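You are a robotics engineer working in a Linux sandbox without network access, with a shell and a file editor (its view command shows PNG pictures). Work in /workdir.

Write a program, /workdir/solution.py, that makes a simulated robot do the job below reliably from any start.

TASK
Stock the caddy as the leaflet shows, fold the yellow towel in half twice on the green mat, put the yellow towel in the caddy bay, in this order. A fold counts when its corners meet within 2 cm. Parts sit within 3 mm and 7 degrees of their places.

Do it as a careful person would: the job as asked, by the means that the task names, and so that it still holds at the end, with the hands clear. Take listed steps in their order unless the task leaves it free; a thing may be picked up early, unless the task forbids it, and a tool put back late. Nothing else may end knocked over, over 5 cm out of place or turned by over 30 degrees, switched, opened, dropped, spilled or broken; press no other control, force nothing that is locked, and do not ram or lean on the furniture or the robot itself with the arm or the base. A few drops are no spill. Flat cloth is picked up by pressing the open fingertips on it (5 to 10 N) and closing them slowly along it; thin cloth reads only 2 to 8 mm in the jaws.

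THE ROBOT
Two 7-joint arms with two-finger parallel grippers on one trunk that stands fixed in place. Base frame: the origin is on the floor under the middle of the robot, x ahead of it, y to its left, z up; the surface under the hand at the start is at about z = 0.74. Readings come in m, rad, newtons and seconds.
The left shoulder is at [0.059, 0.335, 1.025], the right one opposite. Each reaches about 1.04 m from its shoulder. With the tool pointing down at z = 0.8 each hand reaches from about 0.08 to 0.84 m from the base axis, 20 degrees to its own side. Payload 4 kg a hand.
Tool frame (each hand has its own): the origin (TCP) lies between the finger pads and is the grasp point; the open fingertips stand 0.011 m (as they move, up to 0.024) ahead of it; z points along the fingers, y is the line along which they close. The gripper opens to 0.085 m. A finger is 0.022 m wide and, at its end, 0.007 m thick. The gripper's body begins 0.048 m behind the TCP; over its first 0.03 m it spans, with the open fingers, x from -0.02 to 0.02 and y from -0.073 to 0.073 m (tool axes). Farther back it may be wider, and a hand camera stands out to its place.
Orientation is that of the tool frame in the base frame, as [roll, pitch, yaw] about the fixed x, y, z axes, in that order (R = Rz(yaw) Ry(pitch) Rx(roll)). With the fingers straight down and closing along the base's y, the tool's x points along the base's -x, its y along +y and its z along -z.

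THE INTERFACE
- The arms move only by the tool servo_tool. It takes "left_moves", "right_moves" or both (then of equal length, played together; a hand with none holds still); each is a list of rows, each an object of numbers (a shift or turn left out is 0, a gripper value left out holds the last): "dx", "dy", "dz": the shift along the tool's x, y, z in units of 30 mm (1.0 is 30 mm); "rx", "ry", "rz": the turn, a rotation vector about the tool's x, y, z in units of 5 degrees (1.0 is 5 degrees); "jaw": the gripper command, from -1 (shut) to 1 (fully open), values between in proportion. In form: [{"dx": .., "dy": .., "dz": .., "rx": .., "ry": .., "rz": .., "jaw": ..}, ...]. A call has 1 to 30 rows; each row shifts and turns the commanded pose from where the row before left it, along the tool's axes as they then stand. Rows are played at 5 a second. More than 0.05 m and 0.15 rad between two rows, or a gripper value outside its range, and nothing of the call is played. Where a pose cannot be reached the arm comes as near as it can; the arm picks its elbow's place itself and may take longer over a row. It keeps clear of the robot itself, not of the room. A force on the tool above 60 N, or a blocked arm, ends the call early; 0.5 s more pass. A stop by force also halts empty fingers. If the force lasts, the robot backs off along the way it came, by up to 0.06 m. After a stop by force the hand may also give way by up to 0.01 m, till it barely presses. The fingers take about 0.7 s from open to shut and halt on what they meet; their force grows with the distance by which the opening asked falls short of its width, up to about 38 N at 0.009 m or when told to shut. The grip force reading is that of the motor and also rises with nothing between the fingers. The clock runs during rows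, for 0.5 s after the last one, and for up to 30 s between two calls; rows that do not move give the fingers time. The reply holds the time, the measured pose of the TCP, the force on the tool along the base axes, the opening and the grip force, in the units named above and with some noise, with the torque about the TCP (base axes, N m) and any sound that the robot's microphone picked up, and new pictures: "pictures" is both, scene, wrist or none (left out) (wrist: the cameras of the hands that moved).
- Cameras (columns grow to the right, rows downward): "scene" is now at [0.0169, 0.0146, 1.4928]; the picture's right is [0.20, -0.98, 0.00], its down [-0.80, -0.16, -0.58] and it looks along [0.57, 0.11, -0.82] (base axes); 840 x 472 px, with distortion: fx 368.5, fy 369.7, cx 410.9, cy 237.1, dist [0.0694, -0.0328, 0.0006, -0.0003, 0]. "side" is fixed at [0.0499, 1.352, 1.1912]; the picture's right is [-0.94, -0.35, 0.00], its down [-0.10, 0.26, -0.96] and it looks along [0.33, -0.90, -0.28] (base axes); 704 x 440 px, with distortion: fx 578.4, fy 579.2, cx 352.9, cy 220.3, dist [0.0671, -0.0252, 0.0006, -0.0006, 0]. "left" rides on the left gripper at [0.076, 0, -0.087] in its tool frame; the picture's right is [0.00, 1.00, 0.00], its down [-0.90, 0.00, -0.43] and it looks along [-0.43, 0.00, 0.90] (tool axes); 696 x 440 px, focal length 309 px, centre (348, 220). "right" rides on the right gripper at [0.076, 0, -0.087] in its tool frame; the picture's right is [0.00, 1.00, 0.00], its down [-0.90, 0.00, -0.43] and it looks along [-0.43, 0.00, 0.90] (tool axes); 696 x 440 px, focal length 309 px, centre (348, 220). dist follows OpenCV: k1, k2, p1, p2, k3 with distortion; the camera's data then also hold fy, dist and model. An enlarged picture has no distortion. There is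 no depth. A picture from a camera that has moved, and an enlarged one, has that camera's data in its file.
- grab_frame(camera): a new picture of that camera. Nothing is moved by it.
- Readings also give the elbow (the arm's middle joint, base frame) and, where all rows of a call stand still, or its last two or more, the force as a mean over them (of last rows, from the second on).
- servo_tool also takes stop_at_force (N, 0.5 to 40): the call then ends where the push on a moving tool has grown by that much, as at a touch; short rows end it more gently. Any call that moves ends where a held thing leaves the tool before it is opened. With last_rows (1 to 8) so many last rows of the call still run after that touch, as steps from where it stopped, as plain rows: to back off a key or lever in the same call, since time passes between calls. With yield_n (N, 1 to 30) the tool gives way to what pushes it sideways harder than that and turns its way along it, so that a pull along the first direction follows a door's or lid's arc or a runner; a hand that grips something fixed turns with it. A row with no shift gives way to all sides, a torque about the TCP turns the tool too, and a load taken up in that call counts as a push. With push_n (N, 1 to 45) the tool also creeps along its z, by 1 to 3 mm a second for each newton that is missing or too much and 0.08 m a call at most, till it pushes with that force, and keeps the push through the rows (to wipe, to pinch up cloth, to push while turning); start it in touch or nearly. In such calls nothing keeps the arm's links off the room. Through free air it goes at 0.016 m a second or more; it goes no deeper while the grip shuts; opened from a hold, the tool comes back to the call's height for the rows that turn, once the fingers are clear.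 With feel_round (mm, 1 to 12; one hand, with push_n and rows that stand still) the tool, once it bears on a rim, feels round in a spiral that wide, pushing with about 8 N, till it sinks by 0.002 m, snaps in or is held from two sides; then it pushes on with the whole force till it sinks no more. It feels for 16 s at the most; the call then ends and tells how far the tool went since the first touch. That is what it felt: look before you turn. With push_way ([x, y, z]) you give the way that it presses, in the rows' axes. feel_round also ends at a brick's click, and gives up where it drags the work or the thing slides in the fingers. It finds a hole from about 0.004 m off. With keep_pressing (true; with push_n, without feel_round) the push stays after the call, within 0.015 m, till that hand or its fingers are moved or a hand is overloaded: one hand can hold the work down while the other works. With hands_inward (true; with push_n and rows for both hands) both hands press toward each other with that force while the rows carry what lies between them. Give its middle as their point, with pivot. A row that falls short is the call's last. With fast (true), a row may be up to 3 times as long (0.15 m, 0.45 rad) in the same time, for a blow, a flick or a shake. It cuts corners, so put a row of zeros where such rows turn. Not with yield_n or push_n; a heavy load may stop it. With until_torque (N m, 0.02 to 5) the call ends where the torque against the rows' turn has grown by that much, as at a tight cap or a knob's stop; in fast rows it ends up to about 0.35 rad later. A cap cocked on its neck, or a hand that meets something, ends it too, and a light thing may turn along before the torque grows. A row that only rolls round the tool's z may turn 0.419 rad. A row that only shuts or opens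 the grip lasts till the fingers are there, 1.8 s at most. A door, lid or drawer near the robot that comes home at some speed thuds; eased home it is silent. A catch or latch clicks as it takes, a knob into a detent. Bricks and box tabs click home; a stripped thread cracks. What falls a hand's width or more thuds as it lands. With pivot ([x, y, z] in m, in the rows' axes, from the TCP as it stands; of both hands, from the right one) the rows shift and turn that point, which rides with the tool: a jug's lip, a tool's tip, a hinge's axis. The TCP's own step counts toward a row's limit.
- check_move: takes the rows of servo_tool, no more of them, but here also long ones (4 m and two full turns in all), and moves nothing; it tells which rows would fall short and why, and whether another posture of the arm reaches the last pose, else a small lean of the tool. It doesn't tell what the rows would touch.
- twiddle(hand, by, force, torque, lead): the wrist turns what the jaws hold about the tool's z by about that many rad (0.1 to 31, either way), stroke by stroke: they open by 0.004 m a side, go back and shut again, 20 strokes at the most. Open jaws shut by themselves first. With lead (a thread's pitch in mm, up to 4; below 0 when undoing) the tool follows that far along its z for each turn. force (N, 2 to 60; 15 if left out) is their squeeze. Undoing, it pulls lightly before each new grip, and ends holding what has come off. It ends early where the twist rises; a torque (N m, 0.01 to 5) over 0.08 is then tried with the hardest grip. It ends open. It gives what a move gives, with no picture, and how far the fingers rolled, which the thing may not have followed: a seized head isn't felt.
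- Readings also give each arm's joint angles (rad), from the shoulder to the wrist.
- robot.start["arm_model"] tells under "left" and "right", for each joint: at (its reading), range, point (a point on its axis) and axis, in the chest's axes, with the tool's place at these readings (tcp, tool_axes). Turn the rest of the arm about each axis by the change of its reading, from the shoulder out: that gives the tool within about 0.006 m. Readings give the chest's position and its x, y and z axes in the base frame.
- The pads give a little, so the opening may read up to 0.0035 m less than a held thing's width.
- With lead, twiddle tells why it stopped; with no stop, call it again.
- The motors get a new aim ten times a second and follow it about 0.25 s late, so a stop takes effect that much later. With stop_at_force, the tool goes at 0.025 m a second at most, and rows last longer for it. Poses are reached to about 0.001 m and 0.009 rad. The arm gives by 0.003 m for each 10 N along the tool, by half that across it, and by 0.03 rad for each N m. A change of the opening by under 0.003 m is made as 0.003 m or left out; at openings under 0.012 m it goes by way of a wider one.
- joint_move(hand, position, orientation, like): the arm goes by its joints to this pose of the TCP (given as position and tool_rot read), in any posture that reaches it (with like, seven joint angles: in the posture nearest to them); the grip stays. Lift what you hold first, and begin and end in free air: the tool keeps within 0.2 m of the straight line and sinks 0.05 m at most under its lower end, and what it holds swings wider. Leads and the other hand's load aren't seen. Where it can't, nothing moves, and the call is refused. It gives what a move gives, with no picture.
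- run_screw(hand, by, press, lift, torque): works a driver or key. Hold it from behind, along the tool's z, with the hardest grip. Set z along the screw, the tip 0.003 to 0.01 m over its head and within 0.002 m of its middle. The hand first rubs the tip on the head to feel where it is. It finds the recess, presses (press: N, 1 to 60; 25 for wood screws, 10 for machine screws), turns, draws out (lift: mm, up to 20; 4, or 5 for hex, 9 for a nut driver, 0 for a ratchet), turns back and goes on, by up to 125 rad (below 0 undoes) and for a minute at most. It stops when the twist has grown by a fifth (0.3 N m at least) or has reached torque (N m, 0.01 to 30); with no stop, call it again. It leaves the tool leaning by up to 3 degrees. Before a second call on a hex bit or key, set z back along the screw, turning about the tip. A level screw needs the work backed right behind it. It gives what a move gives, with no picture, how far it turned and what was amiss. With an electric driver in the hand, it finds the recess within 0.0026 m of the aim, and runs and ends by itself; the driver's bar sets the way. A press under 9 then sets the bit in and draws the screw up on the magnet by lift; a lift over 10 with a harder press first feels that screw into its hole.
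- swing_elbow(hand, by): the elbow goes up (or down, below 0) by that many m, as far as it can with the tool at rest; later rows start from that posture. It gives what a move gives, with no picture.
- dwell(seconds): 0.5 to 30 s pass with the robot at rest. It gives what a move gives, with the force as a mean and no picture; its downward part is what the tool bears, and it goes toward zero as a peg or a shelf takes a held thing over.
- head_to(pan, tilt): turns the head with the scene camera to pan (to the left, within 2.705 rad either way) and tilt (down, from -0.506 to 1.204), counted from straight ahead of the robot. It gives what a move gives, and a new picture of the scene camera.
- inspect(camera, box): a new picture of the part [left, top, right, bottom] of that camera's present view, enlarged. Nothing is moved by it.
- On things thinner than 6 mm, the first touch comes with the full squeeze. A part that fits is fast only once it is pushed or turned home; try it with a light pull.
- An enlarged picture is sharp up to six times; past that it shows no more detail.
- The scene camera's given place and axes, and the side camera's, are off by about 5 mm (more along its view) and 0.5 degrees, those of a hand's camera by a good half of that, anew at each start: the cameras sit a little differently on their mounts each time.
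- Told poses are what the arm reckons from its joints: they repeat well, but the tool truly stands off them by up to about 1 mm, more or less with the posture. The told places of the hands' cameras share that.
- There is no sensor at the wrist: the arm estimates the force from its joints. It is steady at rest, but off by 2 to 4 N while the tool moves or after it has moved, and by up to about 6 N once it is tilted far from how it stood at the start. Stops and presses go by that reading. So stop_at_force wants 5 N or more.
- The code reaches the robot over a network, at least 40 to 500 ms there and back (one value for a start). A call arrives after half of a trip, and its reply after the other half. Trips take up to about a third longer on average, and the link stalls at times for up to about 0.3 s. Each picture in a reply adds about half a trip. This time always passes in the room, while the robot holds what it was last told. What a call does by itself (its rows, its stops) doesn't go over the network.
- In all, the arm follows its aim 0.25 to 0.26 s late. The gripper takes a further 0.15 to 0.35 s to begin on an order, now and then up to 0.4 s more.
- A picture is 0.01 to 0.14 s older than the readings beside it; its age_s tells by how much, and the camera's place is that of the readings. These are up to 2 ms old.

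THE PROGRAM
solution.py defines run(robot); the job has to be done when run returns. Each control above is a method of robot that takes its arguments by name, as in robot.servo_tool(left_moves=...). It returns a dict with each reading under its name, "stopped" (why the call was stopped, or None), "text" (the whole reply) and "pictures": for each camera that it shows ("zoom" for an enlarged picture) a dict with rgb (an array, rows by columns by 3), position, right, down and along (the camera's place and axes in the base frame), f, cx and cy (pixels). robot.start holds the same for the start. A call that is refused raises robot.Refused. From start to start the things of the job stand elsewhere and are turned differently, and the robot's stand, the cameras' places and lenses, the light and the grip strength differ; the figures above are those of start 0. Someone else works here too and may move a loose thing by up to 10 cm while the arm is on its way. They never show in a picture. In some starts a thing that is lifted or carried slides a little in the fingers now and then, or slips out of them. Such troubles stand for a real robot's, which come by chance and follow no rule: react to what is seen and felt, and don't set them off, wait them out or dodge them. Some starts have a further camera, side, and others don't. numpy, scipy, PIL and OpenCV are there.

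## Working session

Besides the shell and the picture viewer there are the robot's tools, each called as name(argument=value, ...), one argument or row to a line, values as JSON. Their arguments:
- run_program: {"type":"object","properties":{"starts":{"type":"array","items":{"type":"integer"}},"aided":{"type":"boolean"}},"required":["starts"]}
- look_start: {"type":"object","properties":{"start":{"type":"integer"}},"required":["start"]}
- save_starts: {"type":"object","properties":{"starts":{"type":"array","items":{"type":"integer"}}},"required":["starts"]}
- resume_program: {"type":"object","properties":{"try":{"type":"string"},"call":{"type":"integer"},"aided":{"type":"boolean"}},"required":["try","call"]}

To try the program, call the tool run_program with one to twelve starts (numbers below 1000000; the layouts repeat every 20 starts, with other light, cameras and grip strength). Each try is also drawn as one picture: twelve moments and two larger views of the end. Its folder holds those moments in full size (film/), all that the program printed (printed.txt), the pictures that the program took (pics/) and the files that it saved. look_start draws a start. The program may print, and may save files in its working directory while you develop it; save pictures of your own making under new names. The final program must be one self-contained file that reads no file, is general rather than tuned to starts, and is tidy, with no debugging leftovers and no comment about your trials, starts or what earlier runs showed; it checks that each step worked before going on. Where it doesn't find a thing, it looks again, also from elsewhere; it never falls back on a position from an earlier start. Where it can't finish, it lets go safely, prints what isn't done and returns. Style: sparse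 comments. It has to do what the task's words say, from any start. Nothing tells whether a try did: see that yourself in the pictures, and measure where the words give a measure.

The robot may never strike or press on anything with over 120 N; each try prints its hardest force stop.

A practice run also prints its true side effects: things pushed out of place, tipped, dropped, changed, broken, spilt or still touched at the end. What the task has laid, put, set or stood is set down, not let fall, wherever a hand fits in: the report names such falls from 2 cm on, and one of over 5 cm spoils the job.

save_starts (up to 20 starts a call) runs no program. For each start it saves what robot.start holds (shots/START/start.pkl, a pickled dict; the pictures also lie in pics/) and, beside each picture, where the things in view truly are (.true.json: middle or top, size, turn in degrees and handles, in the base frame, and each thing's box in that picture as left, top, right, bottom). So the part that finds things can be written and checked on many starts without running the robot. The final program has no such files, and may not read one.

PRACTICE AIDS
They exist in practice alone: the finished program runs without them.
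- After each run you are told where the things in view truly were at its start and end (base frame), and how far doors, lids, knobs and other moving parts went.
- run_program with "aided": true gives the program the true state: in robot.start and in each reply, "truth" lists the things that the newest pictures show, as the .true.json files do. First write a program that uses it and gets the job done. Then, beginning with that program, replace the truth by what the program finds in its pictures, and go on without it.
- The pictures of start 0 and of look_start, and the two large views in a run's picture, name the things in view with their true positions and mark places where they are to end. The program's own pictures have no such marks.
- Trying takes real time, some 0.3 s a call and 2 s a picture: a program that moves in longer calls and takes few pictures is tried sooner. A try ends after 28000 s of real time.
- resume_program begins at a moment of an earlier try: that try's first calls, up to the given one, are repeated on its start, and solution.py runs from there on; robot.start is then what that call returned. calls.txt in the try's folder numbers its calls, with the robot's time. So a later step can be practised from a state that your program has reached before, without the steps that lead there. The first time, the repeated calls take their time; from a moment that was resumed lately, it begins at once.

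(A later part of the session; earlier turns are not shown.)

```bash
cd /workdir && for d in runs/095_start*; do echo "## $d"; grep -E "^===|STEP|VERDICT|gaps (now|patted|in bay|released|clamped)|scatter|square|LOST|UNFIN|NO " $d/log.txt | sed -E 's/ \[\[[0-9]+, -?[0-9]+, 7.*//; s/ short.*stray/ stray/; s/folds /f/; s/area //' | awk '/^===/{ if ($4=="f0") {printf "%s:%s ", int($3), $5; next} else print ""} {print}' | cut -c1-330; echo; done | head -230
```

```text
## runs/095_start34
STEP 28.1
UNFINISHED the stabilizer bottle could not be stocked

## runs/095_start35
STEP 31.8
STEP 243.1
247:0.27 277:0.50 320:0.52 LOST True [0.0025, 0.0] [([300, 417, 1130], [-8, 41, -6], array([ 0. , -0.4, -0.3]), (1.5454126572685618, array([0., 0.])), (2.0715854682653045, array([0.001231  , 0.00523371]))), ([435, 179, 1131], [126, 76, -5], array([ 0.8, -0.1,  0.7]), (-2.383167831136394, array([0., 0.])), (-1.8594145507015845, a
365:0.39 397:0.50 438:0.66 481:0.92 514:0.90 LOST False [0.0065, 0.0] [([309, 388, 1136], [0, -72, 0], array([ 0.6,  0.1, -0.2]), (-1.5699535568238516, array([0., 0.])), (-1.5655934499168227, array([-0.00158743, -0.00100827]))), ([308, 92, 1136], [1, 72, 0], array([ 1.5, -1.5, -0.5]), (-1.5699863646423278, array([0., 0.])), (-1.
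561:0.59 LOST True [0.0061, 0.0025] [([618, 415, 949], [0, 1, -177], array([-0.1,  0.2, -0.3]), (-2.5627800474947713, array([ 0.  , -0.05])), (-2.5674174888097565, array([ 0.00164958, -0.09840075]))), ([343, 245, 931], [3, 3, -196], array([ 0.2, -0.1, -2.9]), (-2.569729161847944, array([0.14, 0.19])), (-2.5676166694098232, array
604:0.76 643:0.74 681:0.97 696:0.99 710:1.02 750:0.99 775:1.00 STEP 775.5
STEP 783.6

## runs/095_start36
STEP 30.2
STEP 223.7
227:0.25 257:0.65 296:0.77 332:0.97 357:0.99 371:0.99 406:1.03 
=== 7 442.6 f1 0.53 box [154, 331] stray 6 0.51
   gaps now [((2, 3), [2, -5, 16]), ((1, 0), [0, -1, 1])]
   scatter 4 top [1, -1] tips 4 tip [-8, 0]
   scatter 3 top [0, -1] tips 2 tip [-7, 0]

=== 8 498.0 f2 0.28 box [160, 172] stray 9 0.26
   gaps now max 14 xy 12 [[-1, -2, 1], [0, 0, 4], [6, 8, 8], [6, 5, 9]]
   square [160, 172] flare 7 excess -1 near 1
   scatter 3 top [-1, 0] tips 2 tip [-2, -3]
   gaps patted max 14 xy 12 [[-1, -2, 1], [0, 0, 3], [6, 8, 7], [6, 5, 8]]
   gaps clamped max 13 xy 9 [[-2, -1, 1], [0, 0, 6], [4, 6, 10], [0, 6, 11]]
   gaps released max 12 xy 11 [[-6, 2, 3], [0, 0, 8], [3, 0, 11], [-6, 6, 11]]
   gaps patted max 12 xy 12 [[-5, 1, 3], [0, 0, 7], [4, -1, 10], [-6, 5, 11]]
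   gaps in bay max 12 xy 12 [[-5, 1, 3], [0, 0, 7], [4, -1, 10], [-6, 5, 11]]
   square [154, 171] flare 4 excess 0 near -4
   scatter 13 top [-6, 1] tips 13 tip [1, -11]
VERDICT True 567.6
599:0.24 644:0.29 681:0.38 724:0.60 764:1.00 STEP 764.8
STEP 772.2

## runs/095_start37
STEP 30.9
STEP 229.5
233:0.26 262:0.46 302:0.69 343:1.03 358:1.03 396:1.02 
=== 6 432.8 f1 0.53 box [157, 338] stray 9 0.51
   gaps now [((1, 0), [-9, -4, 23]), ((2, 3), [-7, 4, 2])]
   scatter 3 top [1, -3] tips 2 tip [-15, 0]
   scatter 6 top [1, -4] tips 2 tip [-8, -1]

=== 7 491.9 f2 0.30 box [169, 182] stray 19 0.28
   gaps now max 54 xy 53 [[17, -1, 1], [0, 0, 14], [47, -24, 5], [37, -21, 7]]
   square [169, 182] flare 17 excess 8 near -1
   scatter 44 top [-5, -15] tips 39 tip [-6, -28]
523:0.62 566:0.92 604:1.03 639:0.92 681:1.00 704:1.01 720:1.01 761:0.89 STEP 761.7
STEP 767.8

## runs/095_start38
STEP 27.3
STEP 218.3
221:0.21 248:0.40 277:0.55 313:0.70 352:0.68 387:1.01 409:1.03 445:1.01 
=== 8 477.0 f1 0.53 box [168, 301] stray 4 0.51
   gaps now [((2, 1), [9, -24, 6]), ((3, 0), [0, -2, 5])]
   scatter 18 top [-17, -1] tips 2 tip [-7, 2]
518:0.88 553:1.02 569:1.02 
=== 12 603.6 f1 0.53 box [168, 302] stray 4 0.51
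   gaps now [((2, 1), [1, -9, 12]), ((3, 0), [-2, 0, 6])]
   scatter 17 top [-15, 2] tips 2 tip [-5, -3]
643:0.85 684:0.99 
=== 15 716.6 f1 0.53 box [173, 305] stray 9 0.51
   gaps now [((2, 1), [-11, -25, 1]), ((3, 0), [-7, 2, 8])]
   scatter 27 top [-25, 5] tips 2 tip [-9, -7]
757:0.95 783:1.02 STEP 783.1
STEP 788.7

## runs/095_start39
STEP 38.9
UNFINISHED the oil bottle could not be stocked

## runs/095_start40
STEP 32.5
STEP 270.1
274:0.26 306:0.48 331:0.50 376:0.54 417:0.80 461:1.00 477:1.03 515:1.01 
=== 8 549.9 f1 0.52 box [156, 334] stray 9 0.5
   gaps now [((2, 3), [3, -2, 7]), ((1, 0), [2, 1, 5])]
   scatter 8 top [-4, -5] tips 8 tip [-10, -2]
   scatter 7 top [-1, -7] tips 0 tip [-10, 1]

=== 9 616.4 f2 0.28 box [155, 185] stray 18 0.26
   gaps now max 46 xy 45 [[-16, -5, 6], [0, 0, 1], [7, -6, 28], [26, -22, 16]]
   square [155, 185] flare -1 excess 12 near -5
   scatter 38 top [0, -14] tips 30 tip [-7, -24]
648:0.50 689:0.50 731:1.03 747:1.03 786:1.03 STEP 786.3
STEP 793.0

## runs/095_start41
STEP 32.2
STEP 240.2
244:0.26 276:0.27 325:0.56 366:1.00 390:1.01 429:0.99 456:1.01 471:1.01 507:1.03 
=== 9 543.5 f1 0.53 box [158, 333] stray 8 0.5
   gaps now [((0, 1), [4, -12, 13]), ((3, 2), [5, -6, 17])]
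   scatter 6 top [-2, -5] tips 4 tip [-9, -1]
   scatter 3 top [0, -1] tips 2 tip [-12, 0]

=== 10 608.4 f2 0.27 box [159, 180] stray 15 0.26
   gaps now max 50 xy 46 [[-21, -15, 1], [0, 0, 1], [6, -9, 9], [20, -35, 22]]
   square [159, 180] flare 9 excess 5 near -12
   scatter 39 top [-7, -21] tips 39 tip [-29, -4]
641:0.38 686:0.50 727:0.29 768:0.75 STEP 768.0
STEP 774.4

## runs/095_start42
STEP 33.7
STEP 249.9
254:0.20 289:0.50 337:0.92 382:1.04 
=== 4 420.9 f1 0.53 box [170, 303] stray 6 0.51
   gaps now [((1, 2), [0, -3, 6]), ((0, 3), [-3, 1, 1])]
   scatter 5 top [-4, -3] tips 4 tip [-9, -2]
   scatter 5 top [-3, 0] tips 2 tip [-4, -2]

=== 5 495.3 f2 0.29 box [171, 176] stray 14 0.26
   gaps now max 46 xy 46 [[13, -1, 1], [0, 0, 1], [44, -13, 5], [21, -7, 4]]
   square [171, 176] flare 6 excess 13 near 2
   scatter 34 top [-12, -13] tips 34 tip [-7, -19]
530:0.51 573:0.65 617:1.00 664:1.02 689:1.02 730:1.02 756:1.03 794:1.04 STEP 794.8
STEP 801.9

## runs/095_start43
STEP 32.6
STEP 250.1
254:0.29 285:0.34 330:0.37 372:0.35 415:0.42 461:0.53 504:0.88 542:1.00 567:1.01 584:1.02 626:0.97 652:0.98 691:1.04 
=== 13 730.7 f1 0.54 box [170, 305] stray 7 0.51
   gaps now [((3, 0), [-5, 1, 2]), ((1, 2), [-2, -5, 9])]
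   scatter 7 top [-3, -6] tips 4 tip [-4, -1]
   scatter 9 top [0, -6] tips 6 tip [-11, -2]

=== 14 794.0 f2 0.27 box [157, 171] stray 7 0.25
   gaps now max 36 xy 34 [[-22, -18, 10], [0, 0, 1], [3, 5, 19], [6, -17, 32]]
   square [157, 171] flare 5 excess -3 near -1
   scatter 18 top [1, -17] tips 4 tip [-6, 0]
828:0.27 STEP 828.1
STEP 835.4

## runs/095_start44
STEP 29.9
STEP 274.8
279:0.22 309:0.42 332:0.45 361:0.59 406:0.77 444:0.75 482:1.04 497:1.03 536:1.01 558:1.02 
=== 10 593.5 f1 0.53 box [169, 303] stray 5 0.51
   gaps now [((0, 3), [2, -5, 10]), ((1, 2), [-3, -3, 21])]
   scatter 2 top [-1, -1] tips 2 tip [-7, -1]
   scatter 6 top [-1, -5] tips 2 tip [-7, -3]

=== 11 644.4 f2 0.28 box [166, 171] stray 11 0.26
   gaps now max 54 xy 51 [[-14, 4, 1], [0, 0, 1], [5, 2, 1], [17, -36, 20]]
   square [166, 171] flare 0 excess 0 near 5
   scatter 32 top [-13, -30] tips 2 tip [-12, -10]
674:0.35 715:0.53 754:0.54 793:0.75 STEP 793.7
STEP 799.1

## runs/095_start45
STEP 29.8
STEP 215.2
219:0.27 246:0.31 286:0.49 323:0.36 366:0.48 405:0.50 440:0.95 454:0.95 468:0.96 502:0.96 532:0.96 547:0.95 562:0.99 578:1.00 610:0.99 634:1.01 660:1.02 694:1.02 
=== 18 726.1 f1 0.53 box [156, 334] stray 8 0.5
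   gaps now [((3, 2), [-4, 1, 9]), ((1, 0), [1, -4, 1])]
   scatter 2 top [0, 0] tips 2 tip [-6, -1]
   scatter 8 top [-3, 1] tips 8 tip [-10, -6]

=== 19 772.1 f1 0.48 box [160, 322] stray 11 0.46
   gaps now [((3, 2), [31, 12, 8]), ((1, 0), [13, -4, 4])]
   scatter 37 top [-3, -16] tips 37 tip [-13, -5]
818:0.88 STEP 818.5
STEP 823.9
```

```bash
cd /workdir && for d in 36 37 40 41 42 43 44 45; do echo "## $d"; awk '/  strip/{p=1} p{print} /gaps fold2|^===/{p=0}' runs/095_start$d/log.txt | grep -v -E "aims|^===" | cut -c1-170; done
```

```text
## 36
   strip [(3.54, -0.05), (-1.17, -0.6), (3.54, -0.3)]
   edge [0, 1]
   edge [-1, 6, 12] [-5, 7, 2] [3.3 0.4 6.7] 0.0296
   gaps drawn [((1, 0), [-1, 0, 1]), ((2, 3), [-5, 12, 14])]
   down [1.9] [7.7] [-0.05]
   width 0.002
   gaps back [((1, 0), [-2, 1, 1]), ((2, 3), [-4, 13, 14])]
   centre right moved [-1, 1] edge 324
   down [5.0] [8.0] [-0.3]
   pinched line [0.0068]
   gaps both [((1, 0), [-3, 1, 1]), ((2, 3), [-3, 12, 13])]
   widths [0.002, 0.0064]
   gaps hanging max 50 xy 49 [[-1, -15, 43], [0, 0, 29], [14, 28, 33], [16, 31, 36]]
   gaps laid max 13 xy 11 [[-2, -1, 1], [0, 0, 3], [5, 8, 8], [6, 5, 8]]
   gaps fold2 max 14 xy 12 [[-1, -2, 1], [0, 0, 4], [6, 8, 8], [6, 5, 9]]
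## 37
   strip [(3.52, -0.05), (-1.19, -0.6), (3.52, -0.3)]
   edge [-2, 2]
   edge [-3, 11, 12] [-7, 4, 2] [1.4 0.  6.7] 0.0293
   gaps drawn [((2, 3), [1, -11, 2]), ((1, 0), [-12, -2, 22])]
   down [1.7] [7.1] [-0.05]
   width 0.0024
   gaps back [((2, 3), [-1, -10, 1]), ((1, 0), [-10, -6, 22])]
   centre right moved [0, -2] edge 319
   down [4.3] [6.0] [-0.3]
   pinched line [0.0077]
   gaps both [((2, 3), [-1, -9, 1]), ((1, 0), [-14, -5, 22])]
   widths [0.0024, 0.0077]
   gaps hanging max 72 xy 71 [[-11, -20, 52], [0, 0, 56], [-23, 39, 20], [-15, 50, 38]]
   gaps laid max 53 xy 52 [[17, -2, 1], [0, 0, 15], [47, -23, 5], [38, -21, 7]]
   gaps fold2 max 54 xy 53 [[17, -1, 1], [0, 0, 14], [47, -24, 5], [37, -21, 7]]
## 40
   strip [(3.6, -0.05), (-1.11, -0.8), (3.6, -0.45)]
   edge [0, 1]
   edge [0, 11, 12] [-8, 7, 3] [ 0.9 -3.7  4.4] 0.0279
   gaps drawn [((1, 0), [2, -1, 5]), ((2, 3), [-1, 12, 7])]
   down [2.2] [7.0] [-0.05]
   width 0.0024
   gaps back [((1, 0), [1, 0, 4]), ((2, 3), [-2, 10, 6])]
   centre right moved [2, 0] edge 319
   down [6.8] [6.3] [-0.45]
   pinched line [0.0045]
   gaps both [((1, 0), [-1, 2, 1]), ((2, 3), [-2, 11, 6])]
   widths [0.0024, 0.0024]
   gaps hanging max 43 xy 38 [[3, -1, 45], [0, 0, 30], [1, 31, 29], [-21, 28, 24]]
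   gaps laid max 48 xy 48 [[-16, -5, 6], [0, 0, 1], [9, -1, 23], [29, -21, 12]]
   gaps fold2 max 46 xy 45 [[-16, -5, 6], [0, 0, 1], [7, -6, 28], [26, -22, 16]]
## 41
   strip [(3.45, -0.05), (-1.26, -0.6), (3.45, -0.45)]
   edge [1, 1]
   edge [1, 12, 12] [-4, 9, 2] [2.1 0.7 7.1] 0.0292
   gaps drawn [((3, 2), [-5, 6, 17]), ((0, 1), [-11, 13, 13])]
   down [2.0] [7.0] [-0.05]
   width 0.0016
   gaps back [((3, 2), [-5, 8, 17]), ((0, 1), [-11, 11, 12])]
   centre right moved [1, 2] edge 318
   down [7.0] [6.9] [-0.45]
   pinched line [0.0032]
   gaps both [((3, 2), [-8, 5, 13]), ((0, 1), [-17, 15, 13])]
   widths [0.0016, 0.0023]
   gaps hanging max 69 xy 68 [[-18, 4, 52], [0, 0, 31], [-4, 46, 34], [-30, 61, 21]]
   gaps laid max 53 xy 49 [[-21, -15, 1], [0, 0, 1], [7, -8, 9], [24, -35, 21]]
   gaps fold2 max 50 xy 46 [[-21, -15, 1], [0, 0, 1], [6, -9, 9], [20, -35, 22]]
## 42
   strip [(3.46, -0.05), (-4.39, 0.45), (3.46, -0.3)]
   edge [-1, 9]
   edge [-4, 11, 12] [-4, 4, 2] [3.6 0.1 7.4] 0.0381
   edge [-11, 9, 18] [-6, 4, 3] [3.2 0.4 6.2] 0.0315
   edge [-20, 7, 24] [-11, 3, 3] [ 1.2 -2.7  9.1] 0.0262
   edge [-25, 8, 31] [-13, 2, 4] [2.8 1.2 6.6] 0.0175
   gaps drawn [((0, 3), [-3, -5, 1]), ((1, 2), [-3, 2, 3])]
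   down [1.4] [7.6] [-0.05]
   width 0.0038
   gaps back [((3, 0), [-5, 23, 2]), ((1, 2), [-2, -3, 3])]
   centre right moved [1, 2] edge 289
   down [5.0] [7.5] [-0.3]
   pinched line [0.0024]
   gaps both [((3, 0), [-3, 21, 2]), ((1, 2), [-2, -3, 2])]
   widths [0.0032, 0.0024]
   gaps hanging max 50 xy 45 [[-10, -12, 48], [0, 0, 64], [-19, 32, 30], [-7, 28, 53]]
   gaps laid max 47 xy 47 [[16, -1, 1], [0, 0, 1], [45, -13, 4], [22, -7, 4]]
   gaps fold2 max 46 xy 46 [[13, -1, 1], [0, 0, 1], [44, -13, 5], [21, -7, 4]]
## 43
   strip [(3.61, -0.05), (-4.25, 0.45), (3.61, -0.2)]
   edge [-3, 4]
   edge [-3, 13, 12] [-6, 2, 3] [ 2.  -0.8  6.4] 0.0367
   gaps drawn [((1, 2), [-4, -2, 6]), ((3, 0), [0, -8, 6])]
   down [2.5] [8.1] [-0.05]
   width 0.0028
   gaps back [((1, 2), [-6, 1, 8]), ((3, 0), [2, -8, 6])]
   centre right moved [3, 0] edge 295
   down [4.1] [6.4] [-0.2]
   pinched line [0.0021]
   gaps both [((1, 2), [-14, -1, 4]), ((3, 0), [4, -11, 7])]
   widths [0.0028, 0.0021]
   gaps hanging max 64 xy 64 [[-15, 11, 41], [0, 0, 39], [1, 51, 36], [-18, 62, 38]]
   gaps laid max 37 xy 35 [[-22, -18, 9], [0, 0, 1], [4, 6, 18], [7, -14, 31]]
   gaps fold2 max 36 xy 34 [[-22, -18, 10], [0, 0, 1], [3, 5, 19], [6, -17, 32]]
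## 44
   strip [(3.6, -0.05), (-4.25, 0.45), (3.6, -0.2)]
   edge [1, 4]
   edge [1, 11, 12] [-5, 4, 3] [ 1.5 -0.5  5.6] 0.0355
   gaps drawn [((1, 2), [-4, -2, 21]), ((0, 3), [-5, 7, 10])]
   down [1.8] [7.3] [-0.05]
   width 0.0024
   gaps back [((1, 2), [-4, -2, 21]), ((0, 3), [-5, 7, 10])]
   centre right moved [1, 2] edge 290
   down [4.3] [7.4] [-0.2]
   pinched line [0.0053]
   gaps both [((1, 2), [-10, -2, 18]), ((0, 3), [-7, 6, 8])]
   widths [0.0024, 0.002]
   gaps hanging max 62 xy 58 [[-6, -6, 51], [0, 0, 34], [-1, 20, 41], [-36, 44, 28]]
   gaps laid max 57 xy 54 [[-14, 3, 1], [0, 0, 1], [5, 1, 1], [20, -39, 19]]
   gaps fold2 max 54 xy 51 [[-14, 4, 1], [0, 0, 1], [5, 2, 1], [17, -36, 20]]
## 45
   strip [(3.36, -0.05), (-1.36, -0.6), (3.36, -0.3)]
   edge [-1, 1]
   edge [-9, 4, 12] [-4, 6, 3] [2.4 0.1 5.8] 0.0292
   edge [-16, 16, 20] [-9, 6, 3] [ 1.2 -2.  10. ] 0.0195
   edge [-18, 23, 24] [-11, 5, 3] [ 1.9 -0.8  7.2] 0.0181
   gaps drawn [((1, 0), [-2, 7, 2]), ((3, 2), [-2, 5, 13])]
   down [2.8] [6.2] [-0.05]
   width 0.0036
   gaps back [((1, 0), [-2, 16, 4]), ((3, 2), [18, 28, 6])]
      > 761.2 right hand out of reach, approached as far as the arm can: row 7 (row 7: the arm would meet the other arm; short by 0.001 m and 0.087 rad)
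   centre right moved [54, 5] edge 200
```

```bash
cd /workdir && for d in 2 5 8 10; do echo "## $d"; awk '/  strip/{p=1} p{print} /gaps fold2|^===/{p=0}' runs/092_start$d/log.txt | grep -v -E "aims|^===" | cut -c1-170; done; diff <(awk '/def ruck/,/def clamp/' towel_v092.py.bak src/towel_v092.py.bak 2>/dev/null) <(awk '/def ruck/,/def clamp/' src/towel.py) | cut -c1-220
```

```text
## 2
   strip [(3.45, -0.05), (-4.41, 0.45), (3.45, -0.3)]
   edge [-1, -4, 12] [-6, 3, 3] [ 1.5 -1.1  6.4] 0.0384
   edge [-1, -4, 16] [-7, 2, 3] [ 1.7 -1.6  6. ] 0.0336
   gaps drawn [((0, 3), [-6, -11, 8]), ((1, 2), [-5, 12, 12])]
   down [2.2] [6.8] [-0.05]
   width 0.0016
   gaps back [((0, 3), [-6, -10, 6]), ((1, 2), [-4, 7, 14])]
   centre right moved [-1, 0] edge 297
   down [4.4] [8.0] [-0.3]
   pinched line [0.0051]
   gaps both [((0, 3), [-6, -11, 7]), ((1, 2), [-5, 6, 11])]
   widths [0.0016, 0.0029]
   gaps hanging max 32 [(0, [0, 0, 29]), (1, [-4, -3, 31]), (2, [2, -21, 36]), (3, [-3, 10, 40])]
   gaps laid max 22 [(2, [0, 0, 1]), (0, [15, -5, 4]), (1, [1, -1, 4]), (3, [9, -12, 17])]
   gaps fold2 max 21 [(2, [0, 0, 1]), (0, [13, -4, 4]), (1, [0, 0, 4]), (3, [7, -11, 18])]
## 5
   strip [(3.35, -0.05), (-1.36, 0.6), (3.35, -0.2)]
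   edge [-4, -3, 12] [-4, -5, 3] [0.  4.4 4.5] 0.0371
   gaps drawn [((2, 1), [2, -2, 1]), ((0, 3), [-6, 10, 13])]
   down [2.3] [7.8] [-0.05]
   width 0.0023
   gaps back [((2, 1), [2, -2, 1]), ((0, 3), [-6, 9, 12])]
   centre right moved [1, -1] edge 290
   down [3.3] [7.2] [-0.2]
   pinched line [0.0035]
   gaps both [((2, 1), [4, -4, 2]), ((0, 3), [-6, 9, 12])]
   widths [0.0023, 0.0035]
   gaps hanging max 42 [(0, [0, 0, 33]), (1, [-1, 9, 41]), (2, [-1, 10, 42]), (3, [-5, -32, 46])]
   gaps laid max 15 [(3, [0, 0, 1]), (0, [4, 1, 3]), (2, [12, -7, 7]), (1, [6, -3, 11])]
   gaps fold2 max 14 [(3, [0, 0, 1]), (0, [4, 1, 2]), (2, [7, -4, 12]), (1, [4, -2, 13])]
## 8
   strip [(3.58, -0.05), (-1.13, -0.6), (3.58, -0.2)]
   edge [-1, -2, 12] [-7, 6, 3] [ 0.6 -1.6  6.8] 0.0384
   gaps drawn [((2, 1), [-5, -10, 10]), ((3, 0), [-8, 11, 19])]
   down [2.2] [6.8] [-0.05]
   width 0.0024
   gaps back [((2, 1), [-6, -9, 12]), ((3, 0), [-8, 11, 19])]
   centre right moved [0, 1] edge 286
   down [3.5] [7.1] [-0.2]
   pinched line [0.0057]
   gaps both [((2, 1), [-6, -8, 11]), ((3, 0), [-12, 10, 21])]
   widths [0.0024, 0.0024]
   gaps hanging max 51 [(2, [0, 0, 34]), (3, [3, -3, 38]), (0, [0, -42, 44]), (1, [1, 9, 48])]
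   gaps laid max 20 [(0, [0, 0, 1]), (3, [-1, 2, 9]), (2, [3, 0, 12]), (1, [-7, -3, 20])]
   gaps fold2 max 21 [(0, [0, 0, 1]), (3, [-3, 4, 9]), (2, [1, 2, 11]), (1, [-9, -1, 20])]
## 10
   strip [(3.59, -0.05), (-4.27, 0.45), (3.59, -0.2)]
   edge [-2, -2, 12] [-6, 3, 3] [ 0.4 -1.2  6. ] 0.038
   gaps drawn [((3, 0), [1, -5, 2]), ((2, 1), [0, 7, 2])]
   down [2.9] [6.5] [-0.05]
   width 0.0023
   gaps back [((3, 0), [1, -3, 5]), ((2, 1), [1, 6, 2])]
   centre right moved [1, 2] edge 293
   down [3.5] [6.3] [-0.2]
   pinched line [0.002]
   gaps both [((3, 0), [-2, -2, 3]), ((2, 1), [-1, 5, 2])]
   widths [0.0023, 0.002]
   gaps hanging max 39 [(3, [0, 0, 32]), (2, [-3, -5, 32]), (1, [-7, -7, 36]), (0, [-1, 32, 40])]
   gaps laid max 17 [(3, [0, 0, 1]), (1, [0, -17, 3]), (2, [-3, -14, 4]), (0, [-2, -6, 7])]
   gaps fold2 max 16 [(3, [0, 0, 1]), (1, [0, -16, 3]), (2, [-3, -13, 4]), (0, [-7, -4, 7])]
11,15c11,14
<         def edge():
<             close = self.close_look("left", far, 0.08)
<             if not close.found:
<                 raise Lost
<             return close.reach(far - 0.04 * out, out, np.outer(np.linspace(-0.018, 0.018, 5), along)) - 0.04
---
>         def edge_and_strip():
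>             whole, top = self.layers("left", view, far - 0.02 * out, along)
>             lanes = np.outer(np.linspace(-0.01, 0.01, 5), along)
>             return whole.reach(far - 0.04 * out, out, lanes) - 0.04, bare(whole, top, far - 0.04 * out, out, lanes, 50)
19,22c18,22
<         first = now = edge()
<         drawn = 0.0
<         while drawn < 0.024 and V["bare"] + first - now - drawn > 0.002:
<             more = min(max(V["bare"] + first - now - drawn, 0.004), 0.028 - drawn)
---
>         view, drawn, most = self.look("left"), 0.0, right.w - 0.018
>         first, strip = now, _ = edge_and_strip()
>         log("   edge", mm([first, strip]))
>         while drawn < most - 0.003 and (V["bare"] + first - now - drawn > 0.002 or strip < 0.005):
>             more = min(max(V["bare"] + first - now - drawn, 0.006), most - drawn)
24,25c24,25
<             drawn, now = drawn + more, edge()
<             log("   edge", mm([first, now, drawn]), mm(self.pos("right") - right.pose()[0]), self.force("right"), self.width("right"))
---
>             drawn, (now, strip) = drawn + more, edge_and_strip()
>             log("   edge", mm([now, strip, drawn]), mm(self.pos("right") - right.pose()[0]), self.force("right"), self.width("right"))
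54a55,56
>         # Carrying draws the upper half back, so it is left a little longer.
>         far, hold = far - V["over"] * along, np.clip(norm(far - near) - 0.1, 0.054, 0.068)
56c58,59
<         grips, _ = best_pair(lefts, Grip(near + V["hold"] * out, -out, 0.05).ways("right", posts), 0.03)
---
>         rights = Grip(near + hold * out, -out, min(hold - 0.012, 0.05)).ways("right", posts)
>         grips = best_pair(lefts, rights, 0.03)[0] or best_pair(lefts, rights, 0.02)[0]
58a62
>             log("NO GRIPS")
68c72
<         self.centre_grip("right", right, V["inset"], out)
---
>         self.centre_grip("right", right, V["inset"], out, shift=-V["over"])
81a86,101
> 
>     def pat(self, cloth):
>         """Presses down the loose corners of the folded towel."""
>         spot = cloth.farthest(X + Y)
>         if spot is None:
>             return
>         spot, posts = spot - 0.014 * (X + Y), self.posts()
>         ways = [way for closing in ring(8)[:4] for way in Grip(spot - 0.008 * closing, closing, 0.016).ways("left", posts) if abs(way.side) < 0.35]
>         log("   pat", len(ways))
>         if ways:
>             p, R = min(ways, key=lambda way: way.cost).pose()
>             if self.fly("left", p + 0.05 * UP, R, 0.016):
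>                 self.move("left", p + 0.014 * UP, speed=0.08)
>                 self.go({"left": [(None,)] * 8}, push_n=8)
>                 self.move("left", p + 0.06 * UP, speed=0.08)
>         gaps(self, "patted", Y, X, True)
```

```bash
cd /workdir && ls runs/095_start44/ | tr '\n' ' '; ls runs/095_start44/pics | grep -v json | tail -42 | tr '\n' ' '; cat tmp/mo.py
```

```text
calls.txt film film.png it00.jpg it01.jpg it02.jpg it03.jpg it04.jpg it05.jpg it06.jpg it07.jpg it08.jpg it09.jpg it10.jpg it11.jpg it12.jpg it13.jpg it14.jpg it15.jpg log.txt ly10_01.jpg ly10_02.jpg ly10_03.jpg ly10_04.jpg ly11_05.jpg pics printed.txt solution.py zh10_1.jpg zh10_1r.jpg zh10_3.jpg zh10_c.jpg 261_right.png 277_left.png 284_left.png 286_left.png 287_right.png 300_left.png 312_left.png 314_left.png 315_right.png 326_scene.png 328_left.png 329_zoom.png 330_zoom.png 334_left.png 335_zoom.png 337_zoom.png 338_zoom.png 339_zoom.png 340_scene.png 344_zoom.png 347_scene.png 349_right.png 353_zoom.png 354_scene.png 356_scene.png 359_scene.png 363_scene.png 365_left.png 366_zoom.png 368_left.png 378_left.png 381_left.png 382_right.png 397_left.png 399_left.png 400_right.png 415_left.png 417_left.png 418_right.png 432_left.png 436_right.png 438_right.png import sys,cv2,numpy as np
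cols=int(sys.argv[1]); w=int(sys.argv[2]); ims=[cv2.imread(f) for f in sys.argv[3:]]
ims=[cv2.resize(i,(w,int(w*i.shape[0]/i.shape[1])),interpolation=cv2.INTER_AREA) for i in ims if i is not None]
h=max(i.shape[0] for i in ims)
ims=[np.pad(i,((0,h-i.shape[0]),(0,0),(0,0))) for i in ims]
while len(ims)%cols: ims.append(np.zeros_like(ims[0]))
cv2.imwrite('/workdir/tmp/m.png',np.vstack([np.hstack(ims[k:k+cols]) for k in range(0,len(ims),cols)]))
```

```bash
cd /workdir && d=runs/095_start44; python3 - <<'EOF'
import cv2
d='/workdir/runs/095_start44/pics/'
for n in (354,356,359,363):
    im=cv2.imread(d+'%d_scene.png'%n)
    cv2.imwrite('/workdir/tmp/c%d.png'%n,cv2.resize(im[90:310,200:548],None,fx=2,fy=2,interpolation=cv2.INTER_CUBIC))
EOF
python3 tmp/mo.py 3 600 $d/zh10_1.jpg $d/zh10_3.jpg $d/zh10_c.jpg tmp/c354.png tmp/c356.png tmp/c359.png tmp/c363.png $d/it10.jpg $d/it11.jpg
```

```text
(no output)
```

View /workdir/tmp/m.png

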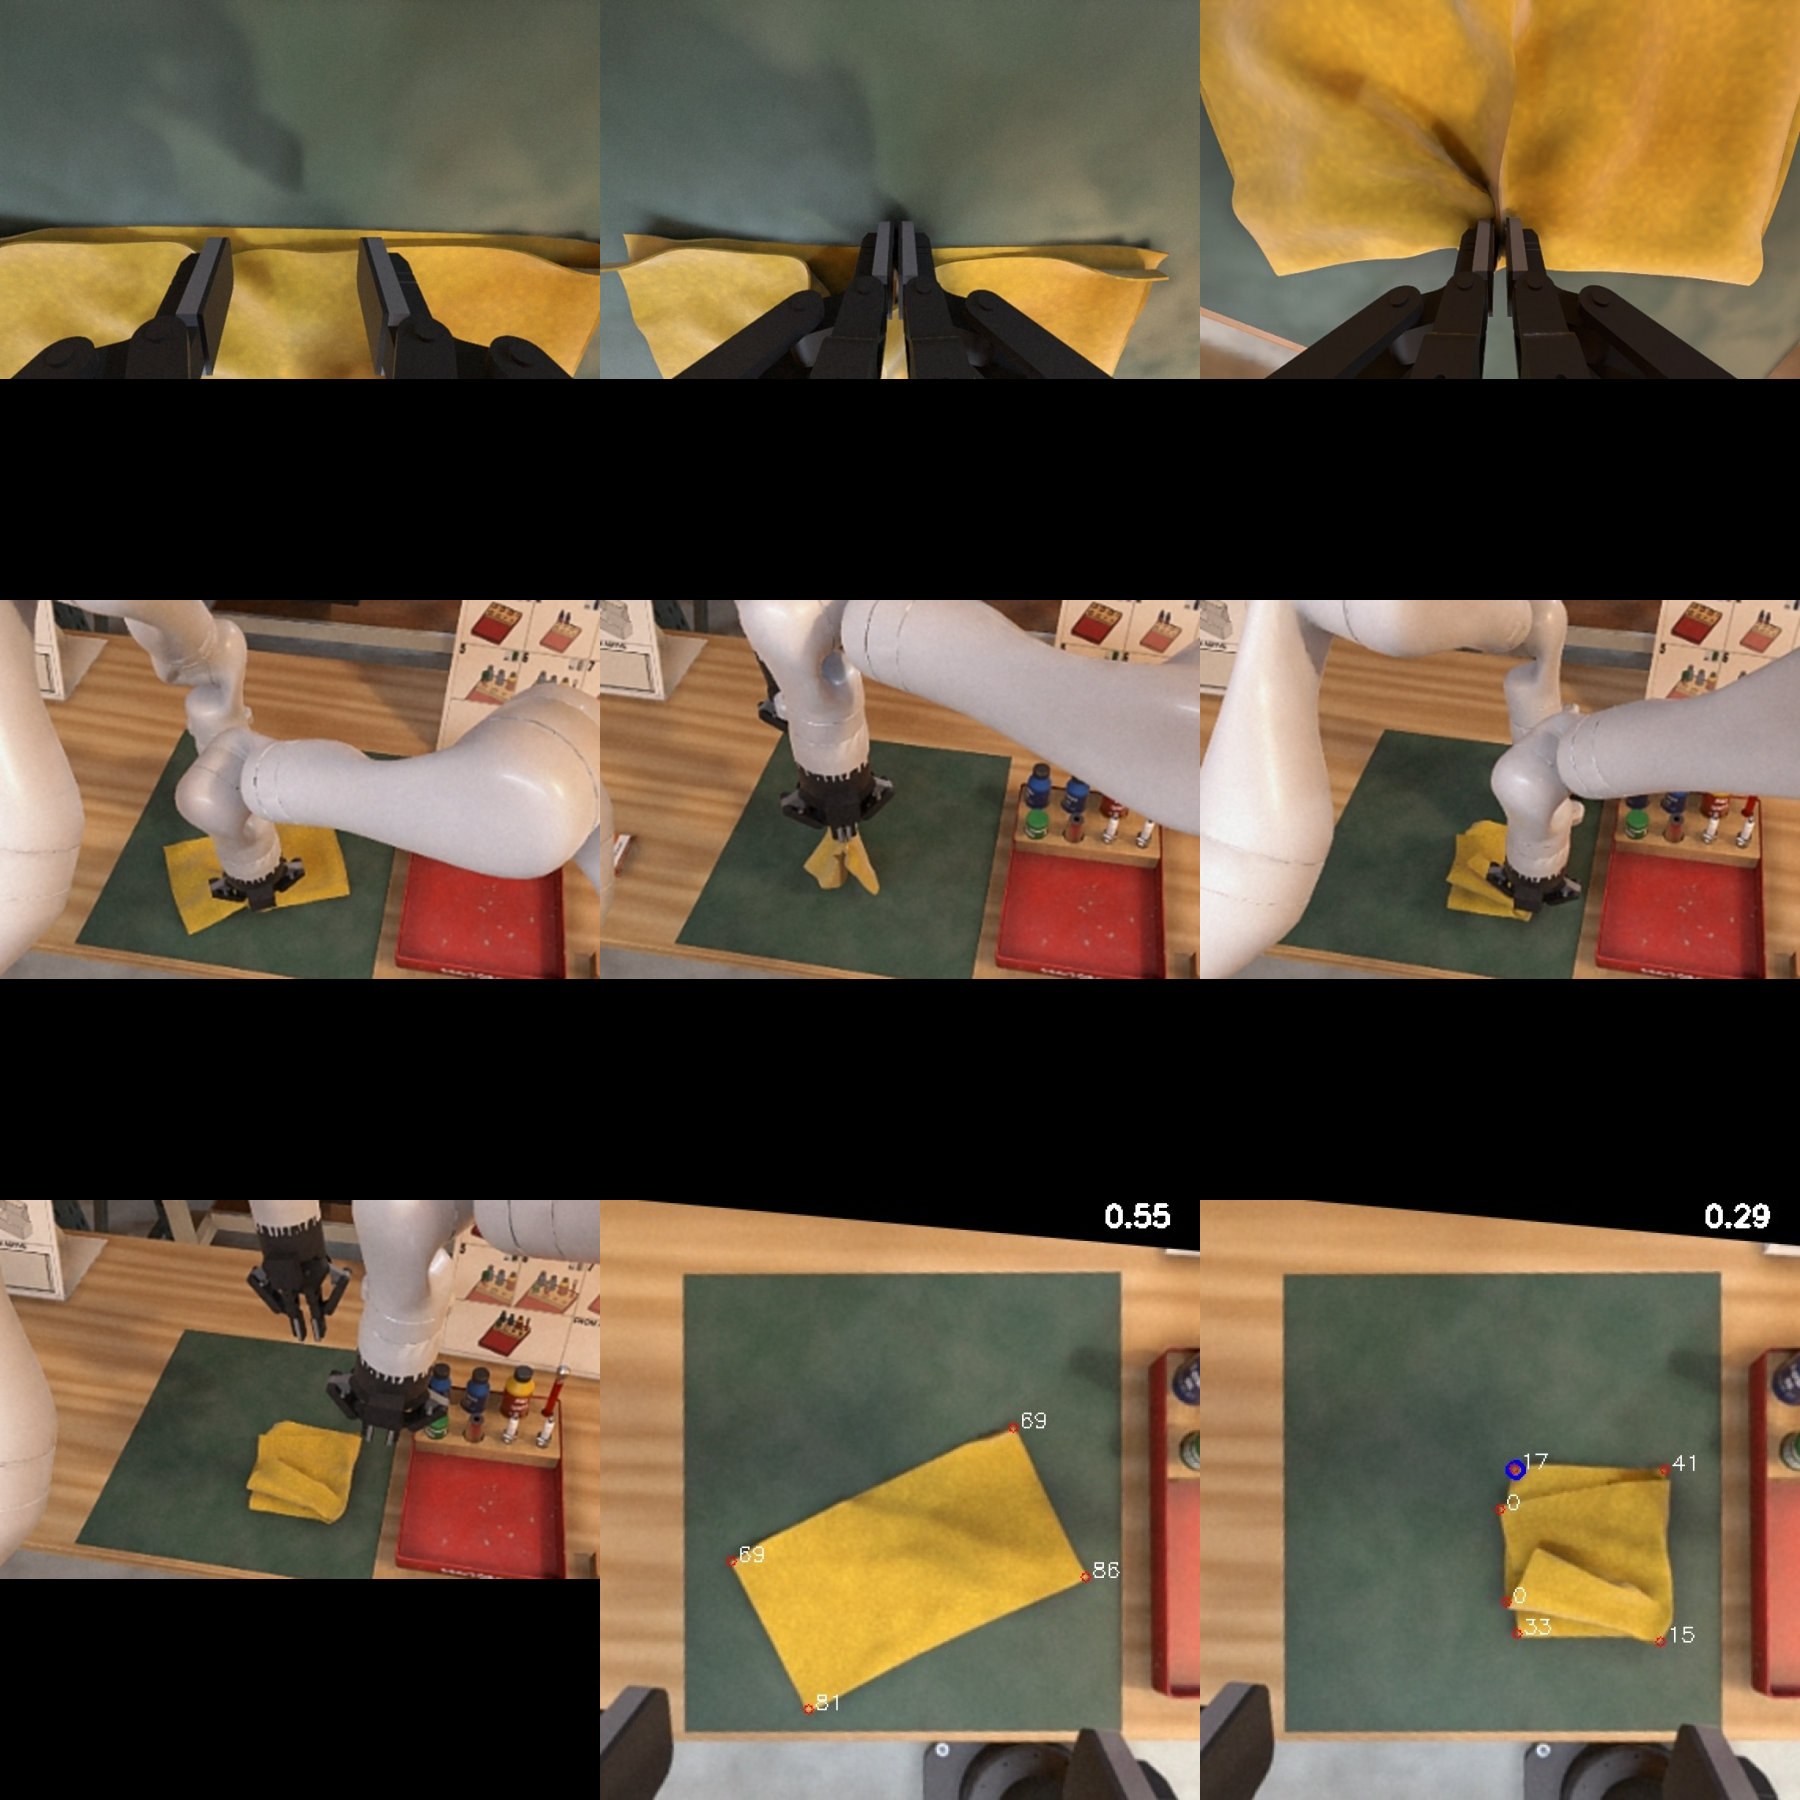

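```bash
cd /workdir && f=""; g=""; for p in 36:07:08 37:06:07 40:08:09 41:09:10 42:04:05 43:13:14; do IFS=: read s a b <<< "$p"; f="$f runs/095_start$s/zh${a}_c.jpg"; g="$g runs/095_start$s/it$b.jpg"; done; python3 - $f $g $(ls runs/092_start{2,5,8,10}/zh*_c.jpg) runs/094_start7/zh01_c.jpg <<'EOF'
import sys,cv2,numpy as np
fs=sys.argv[1:]
A=[cv2.resize(cv2.imread(f),(480,303)) for f in fs[:6]]
B=[cv2.resize(cv2.imread(f)[130:-40,100:-20],(340,303)) for f in fs[6:12]]
C=[cv2.resize(cv2.imread(f),(410,260)) for f in fs[12:16]]
rows=[np.hstack([A[i],B[i],A[i+1],B[i+1]]) for i in (0,2,4)]+[np.hstack(C)]
cv2.imwrite('tmp/m.png',np.vstack(rows))
EOF
```

```text
(no output)
```

View /workdir/tmp/m.png

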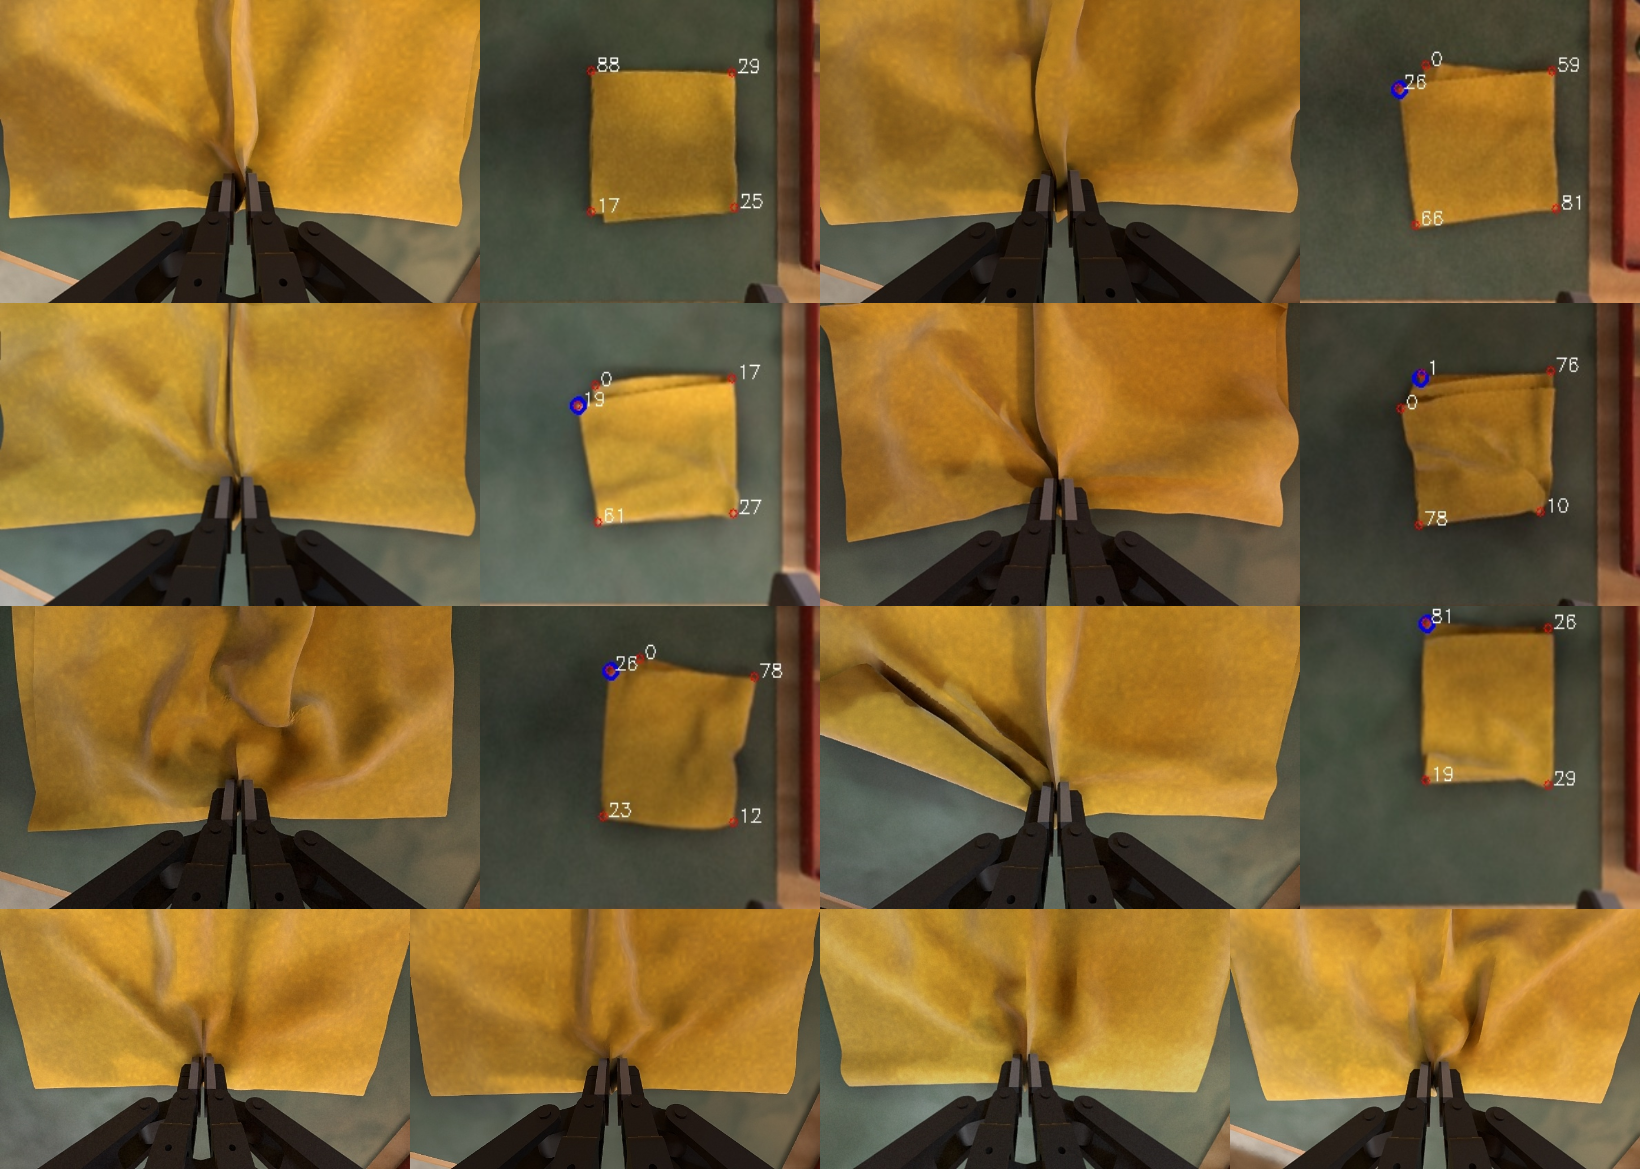

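```bash
cd /workdir && for d in 36 37 40 41 42 43 44 45; do echo "## $d $(grep -A1 '  strip' runs/095_start$d/log.txt | grep aims | cut -c1-150)"; done; for d in 2 5 8 10; do echo "## $d $(grep -A1 '  strip' runs/092_start$d/log.txt | grep aims | cut -c1-150)"; done; f=""; for p in 36:07 37:06 40:08 41:09 42:04 43:13; do IFS=: read s a <<< "$p"; f="$f runs/095_start$s/zh${a}_1r.jpg runs/095_start$s/zh${a}_1.jpg runs/095_start$s/zh${a}_3.jpg"; done;  python3 tmp/mo.py 3 480 $f
```

```text
## 36    aims {'left': [(167, 13), (167, 12), (-161, 9), (-158, 13)], 'right': [(-107, -165), (-108, -164), (-111, 164), (-107, 160)]} [(3.54, -0.05), (-1.1
## 37    aims {'left': [(-160, 20), (-153, 13), (170, 16), (162, 15)], 'right': [(-100, 163), (-107, 156), (-103, -168), (-104, -160)]} [(3.52, -0.05), (-1.
## 40    aims {'left': [(167, 17), (166, 19), (-161, 12), (-157, 13)], 'right': [(-102, -164), (-100, -163), (-106, 164), (-106, 160)]} [(3.6, -0.05), (-1.1
## 41    aims {'left': [(-163, 12), (-155, 22), (165, 16), (158, 11)], 'right': [(-107, 165), (-97, 158), (-103, -162), (-108, -156)]} [(3.45, -0.05), (-1.2
## 42    aims {'left': [(151, 10), (-147, 9), (-146, 12), (147, 10)], 'right': [(-119, -148), (-120, 149), (-117, 148), (-119, -145)]} [(3.46, -0.05), (-4.3
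## 43    aims {'left': [(-142, 16), (151, 14), (152, 19), (-137, 15)], 'right': [(-113, 145), (-115, -149), (-110, -149), (-114, 140)]} [(3.61, -0.05), (-4.
## 44    aims {'left': [(-144, 14), (150, 7), (148, 11), (-140, 18)], 'right': [(-115, 147), (-122, -147), (-118, -145), (-111, 143)]} [(3.6, -0.05), (-4.25
## 45    aims {'left': [(167, 17), (165, 13), (-161, 14), (-156, 14)], 'right': [(-103, -164), (-107, -162), (-106, 163), (-106, 159)]} [(3.36, -0.05), (-1.
## 2    aims {'left': [(148, 11), (-151, 13), (-148, 12), (141, 13)], 'right': [(-117, -148), (-115, 151), (-116, 149), (-116, -141)]} [(3.45, -0.05), (-4.
## 5    aims {'left': [(-151, 14), (141, 12), (145, 12), (-144, 19)], 'right': [(-110, 151), (-112, -141), (-112, -145), (-106, 144)]} [(3.35, -0.05), (-1.
## 8    aims {'left': [(-137, 16), (143, 20), (152, 16), (-143, 9)], 'right': [(-107, 136), (-103, -144), (-107, -153), (-114, 142)]} [(3.58, -0.05), (-1.1
## 10    aims {'left': [(150, 10), (-146, 7), (-145, 10), (152, 11)], 'right': [(-118, -150), (-120, 146), (-118, 145), (-117, -153)]} [(3.59, -0.05), (-4.2
```

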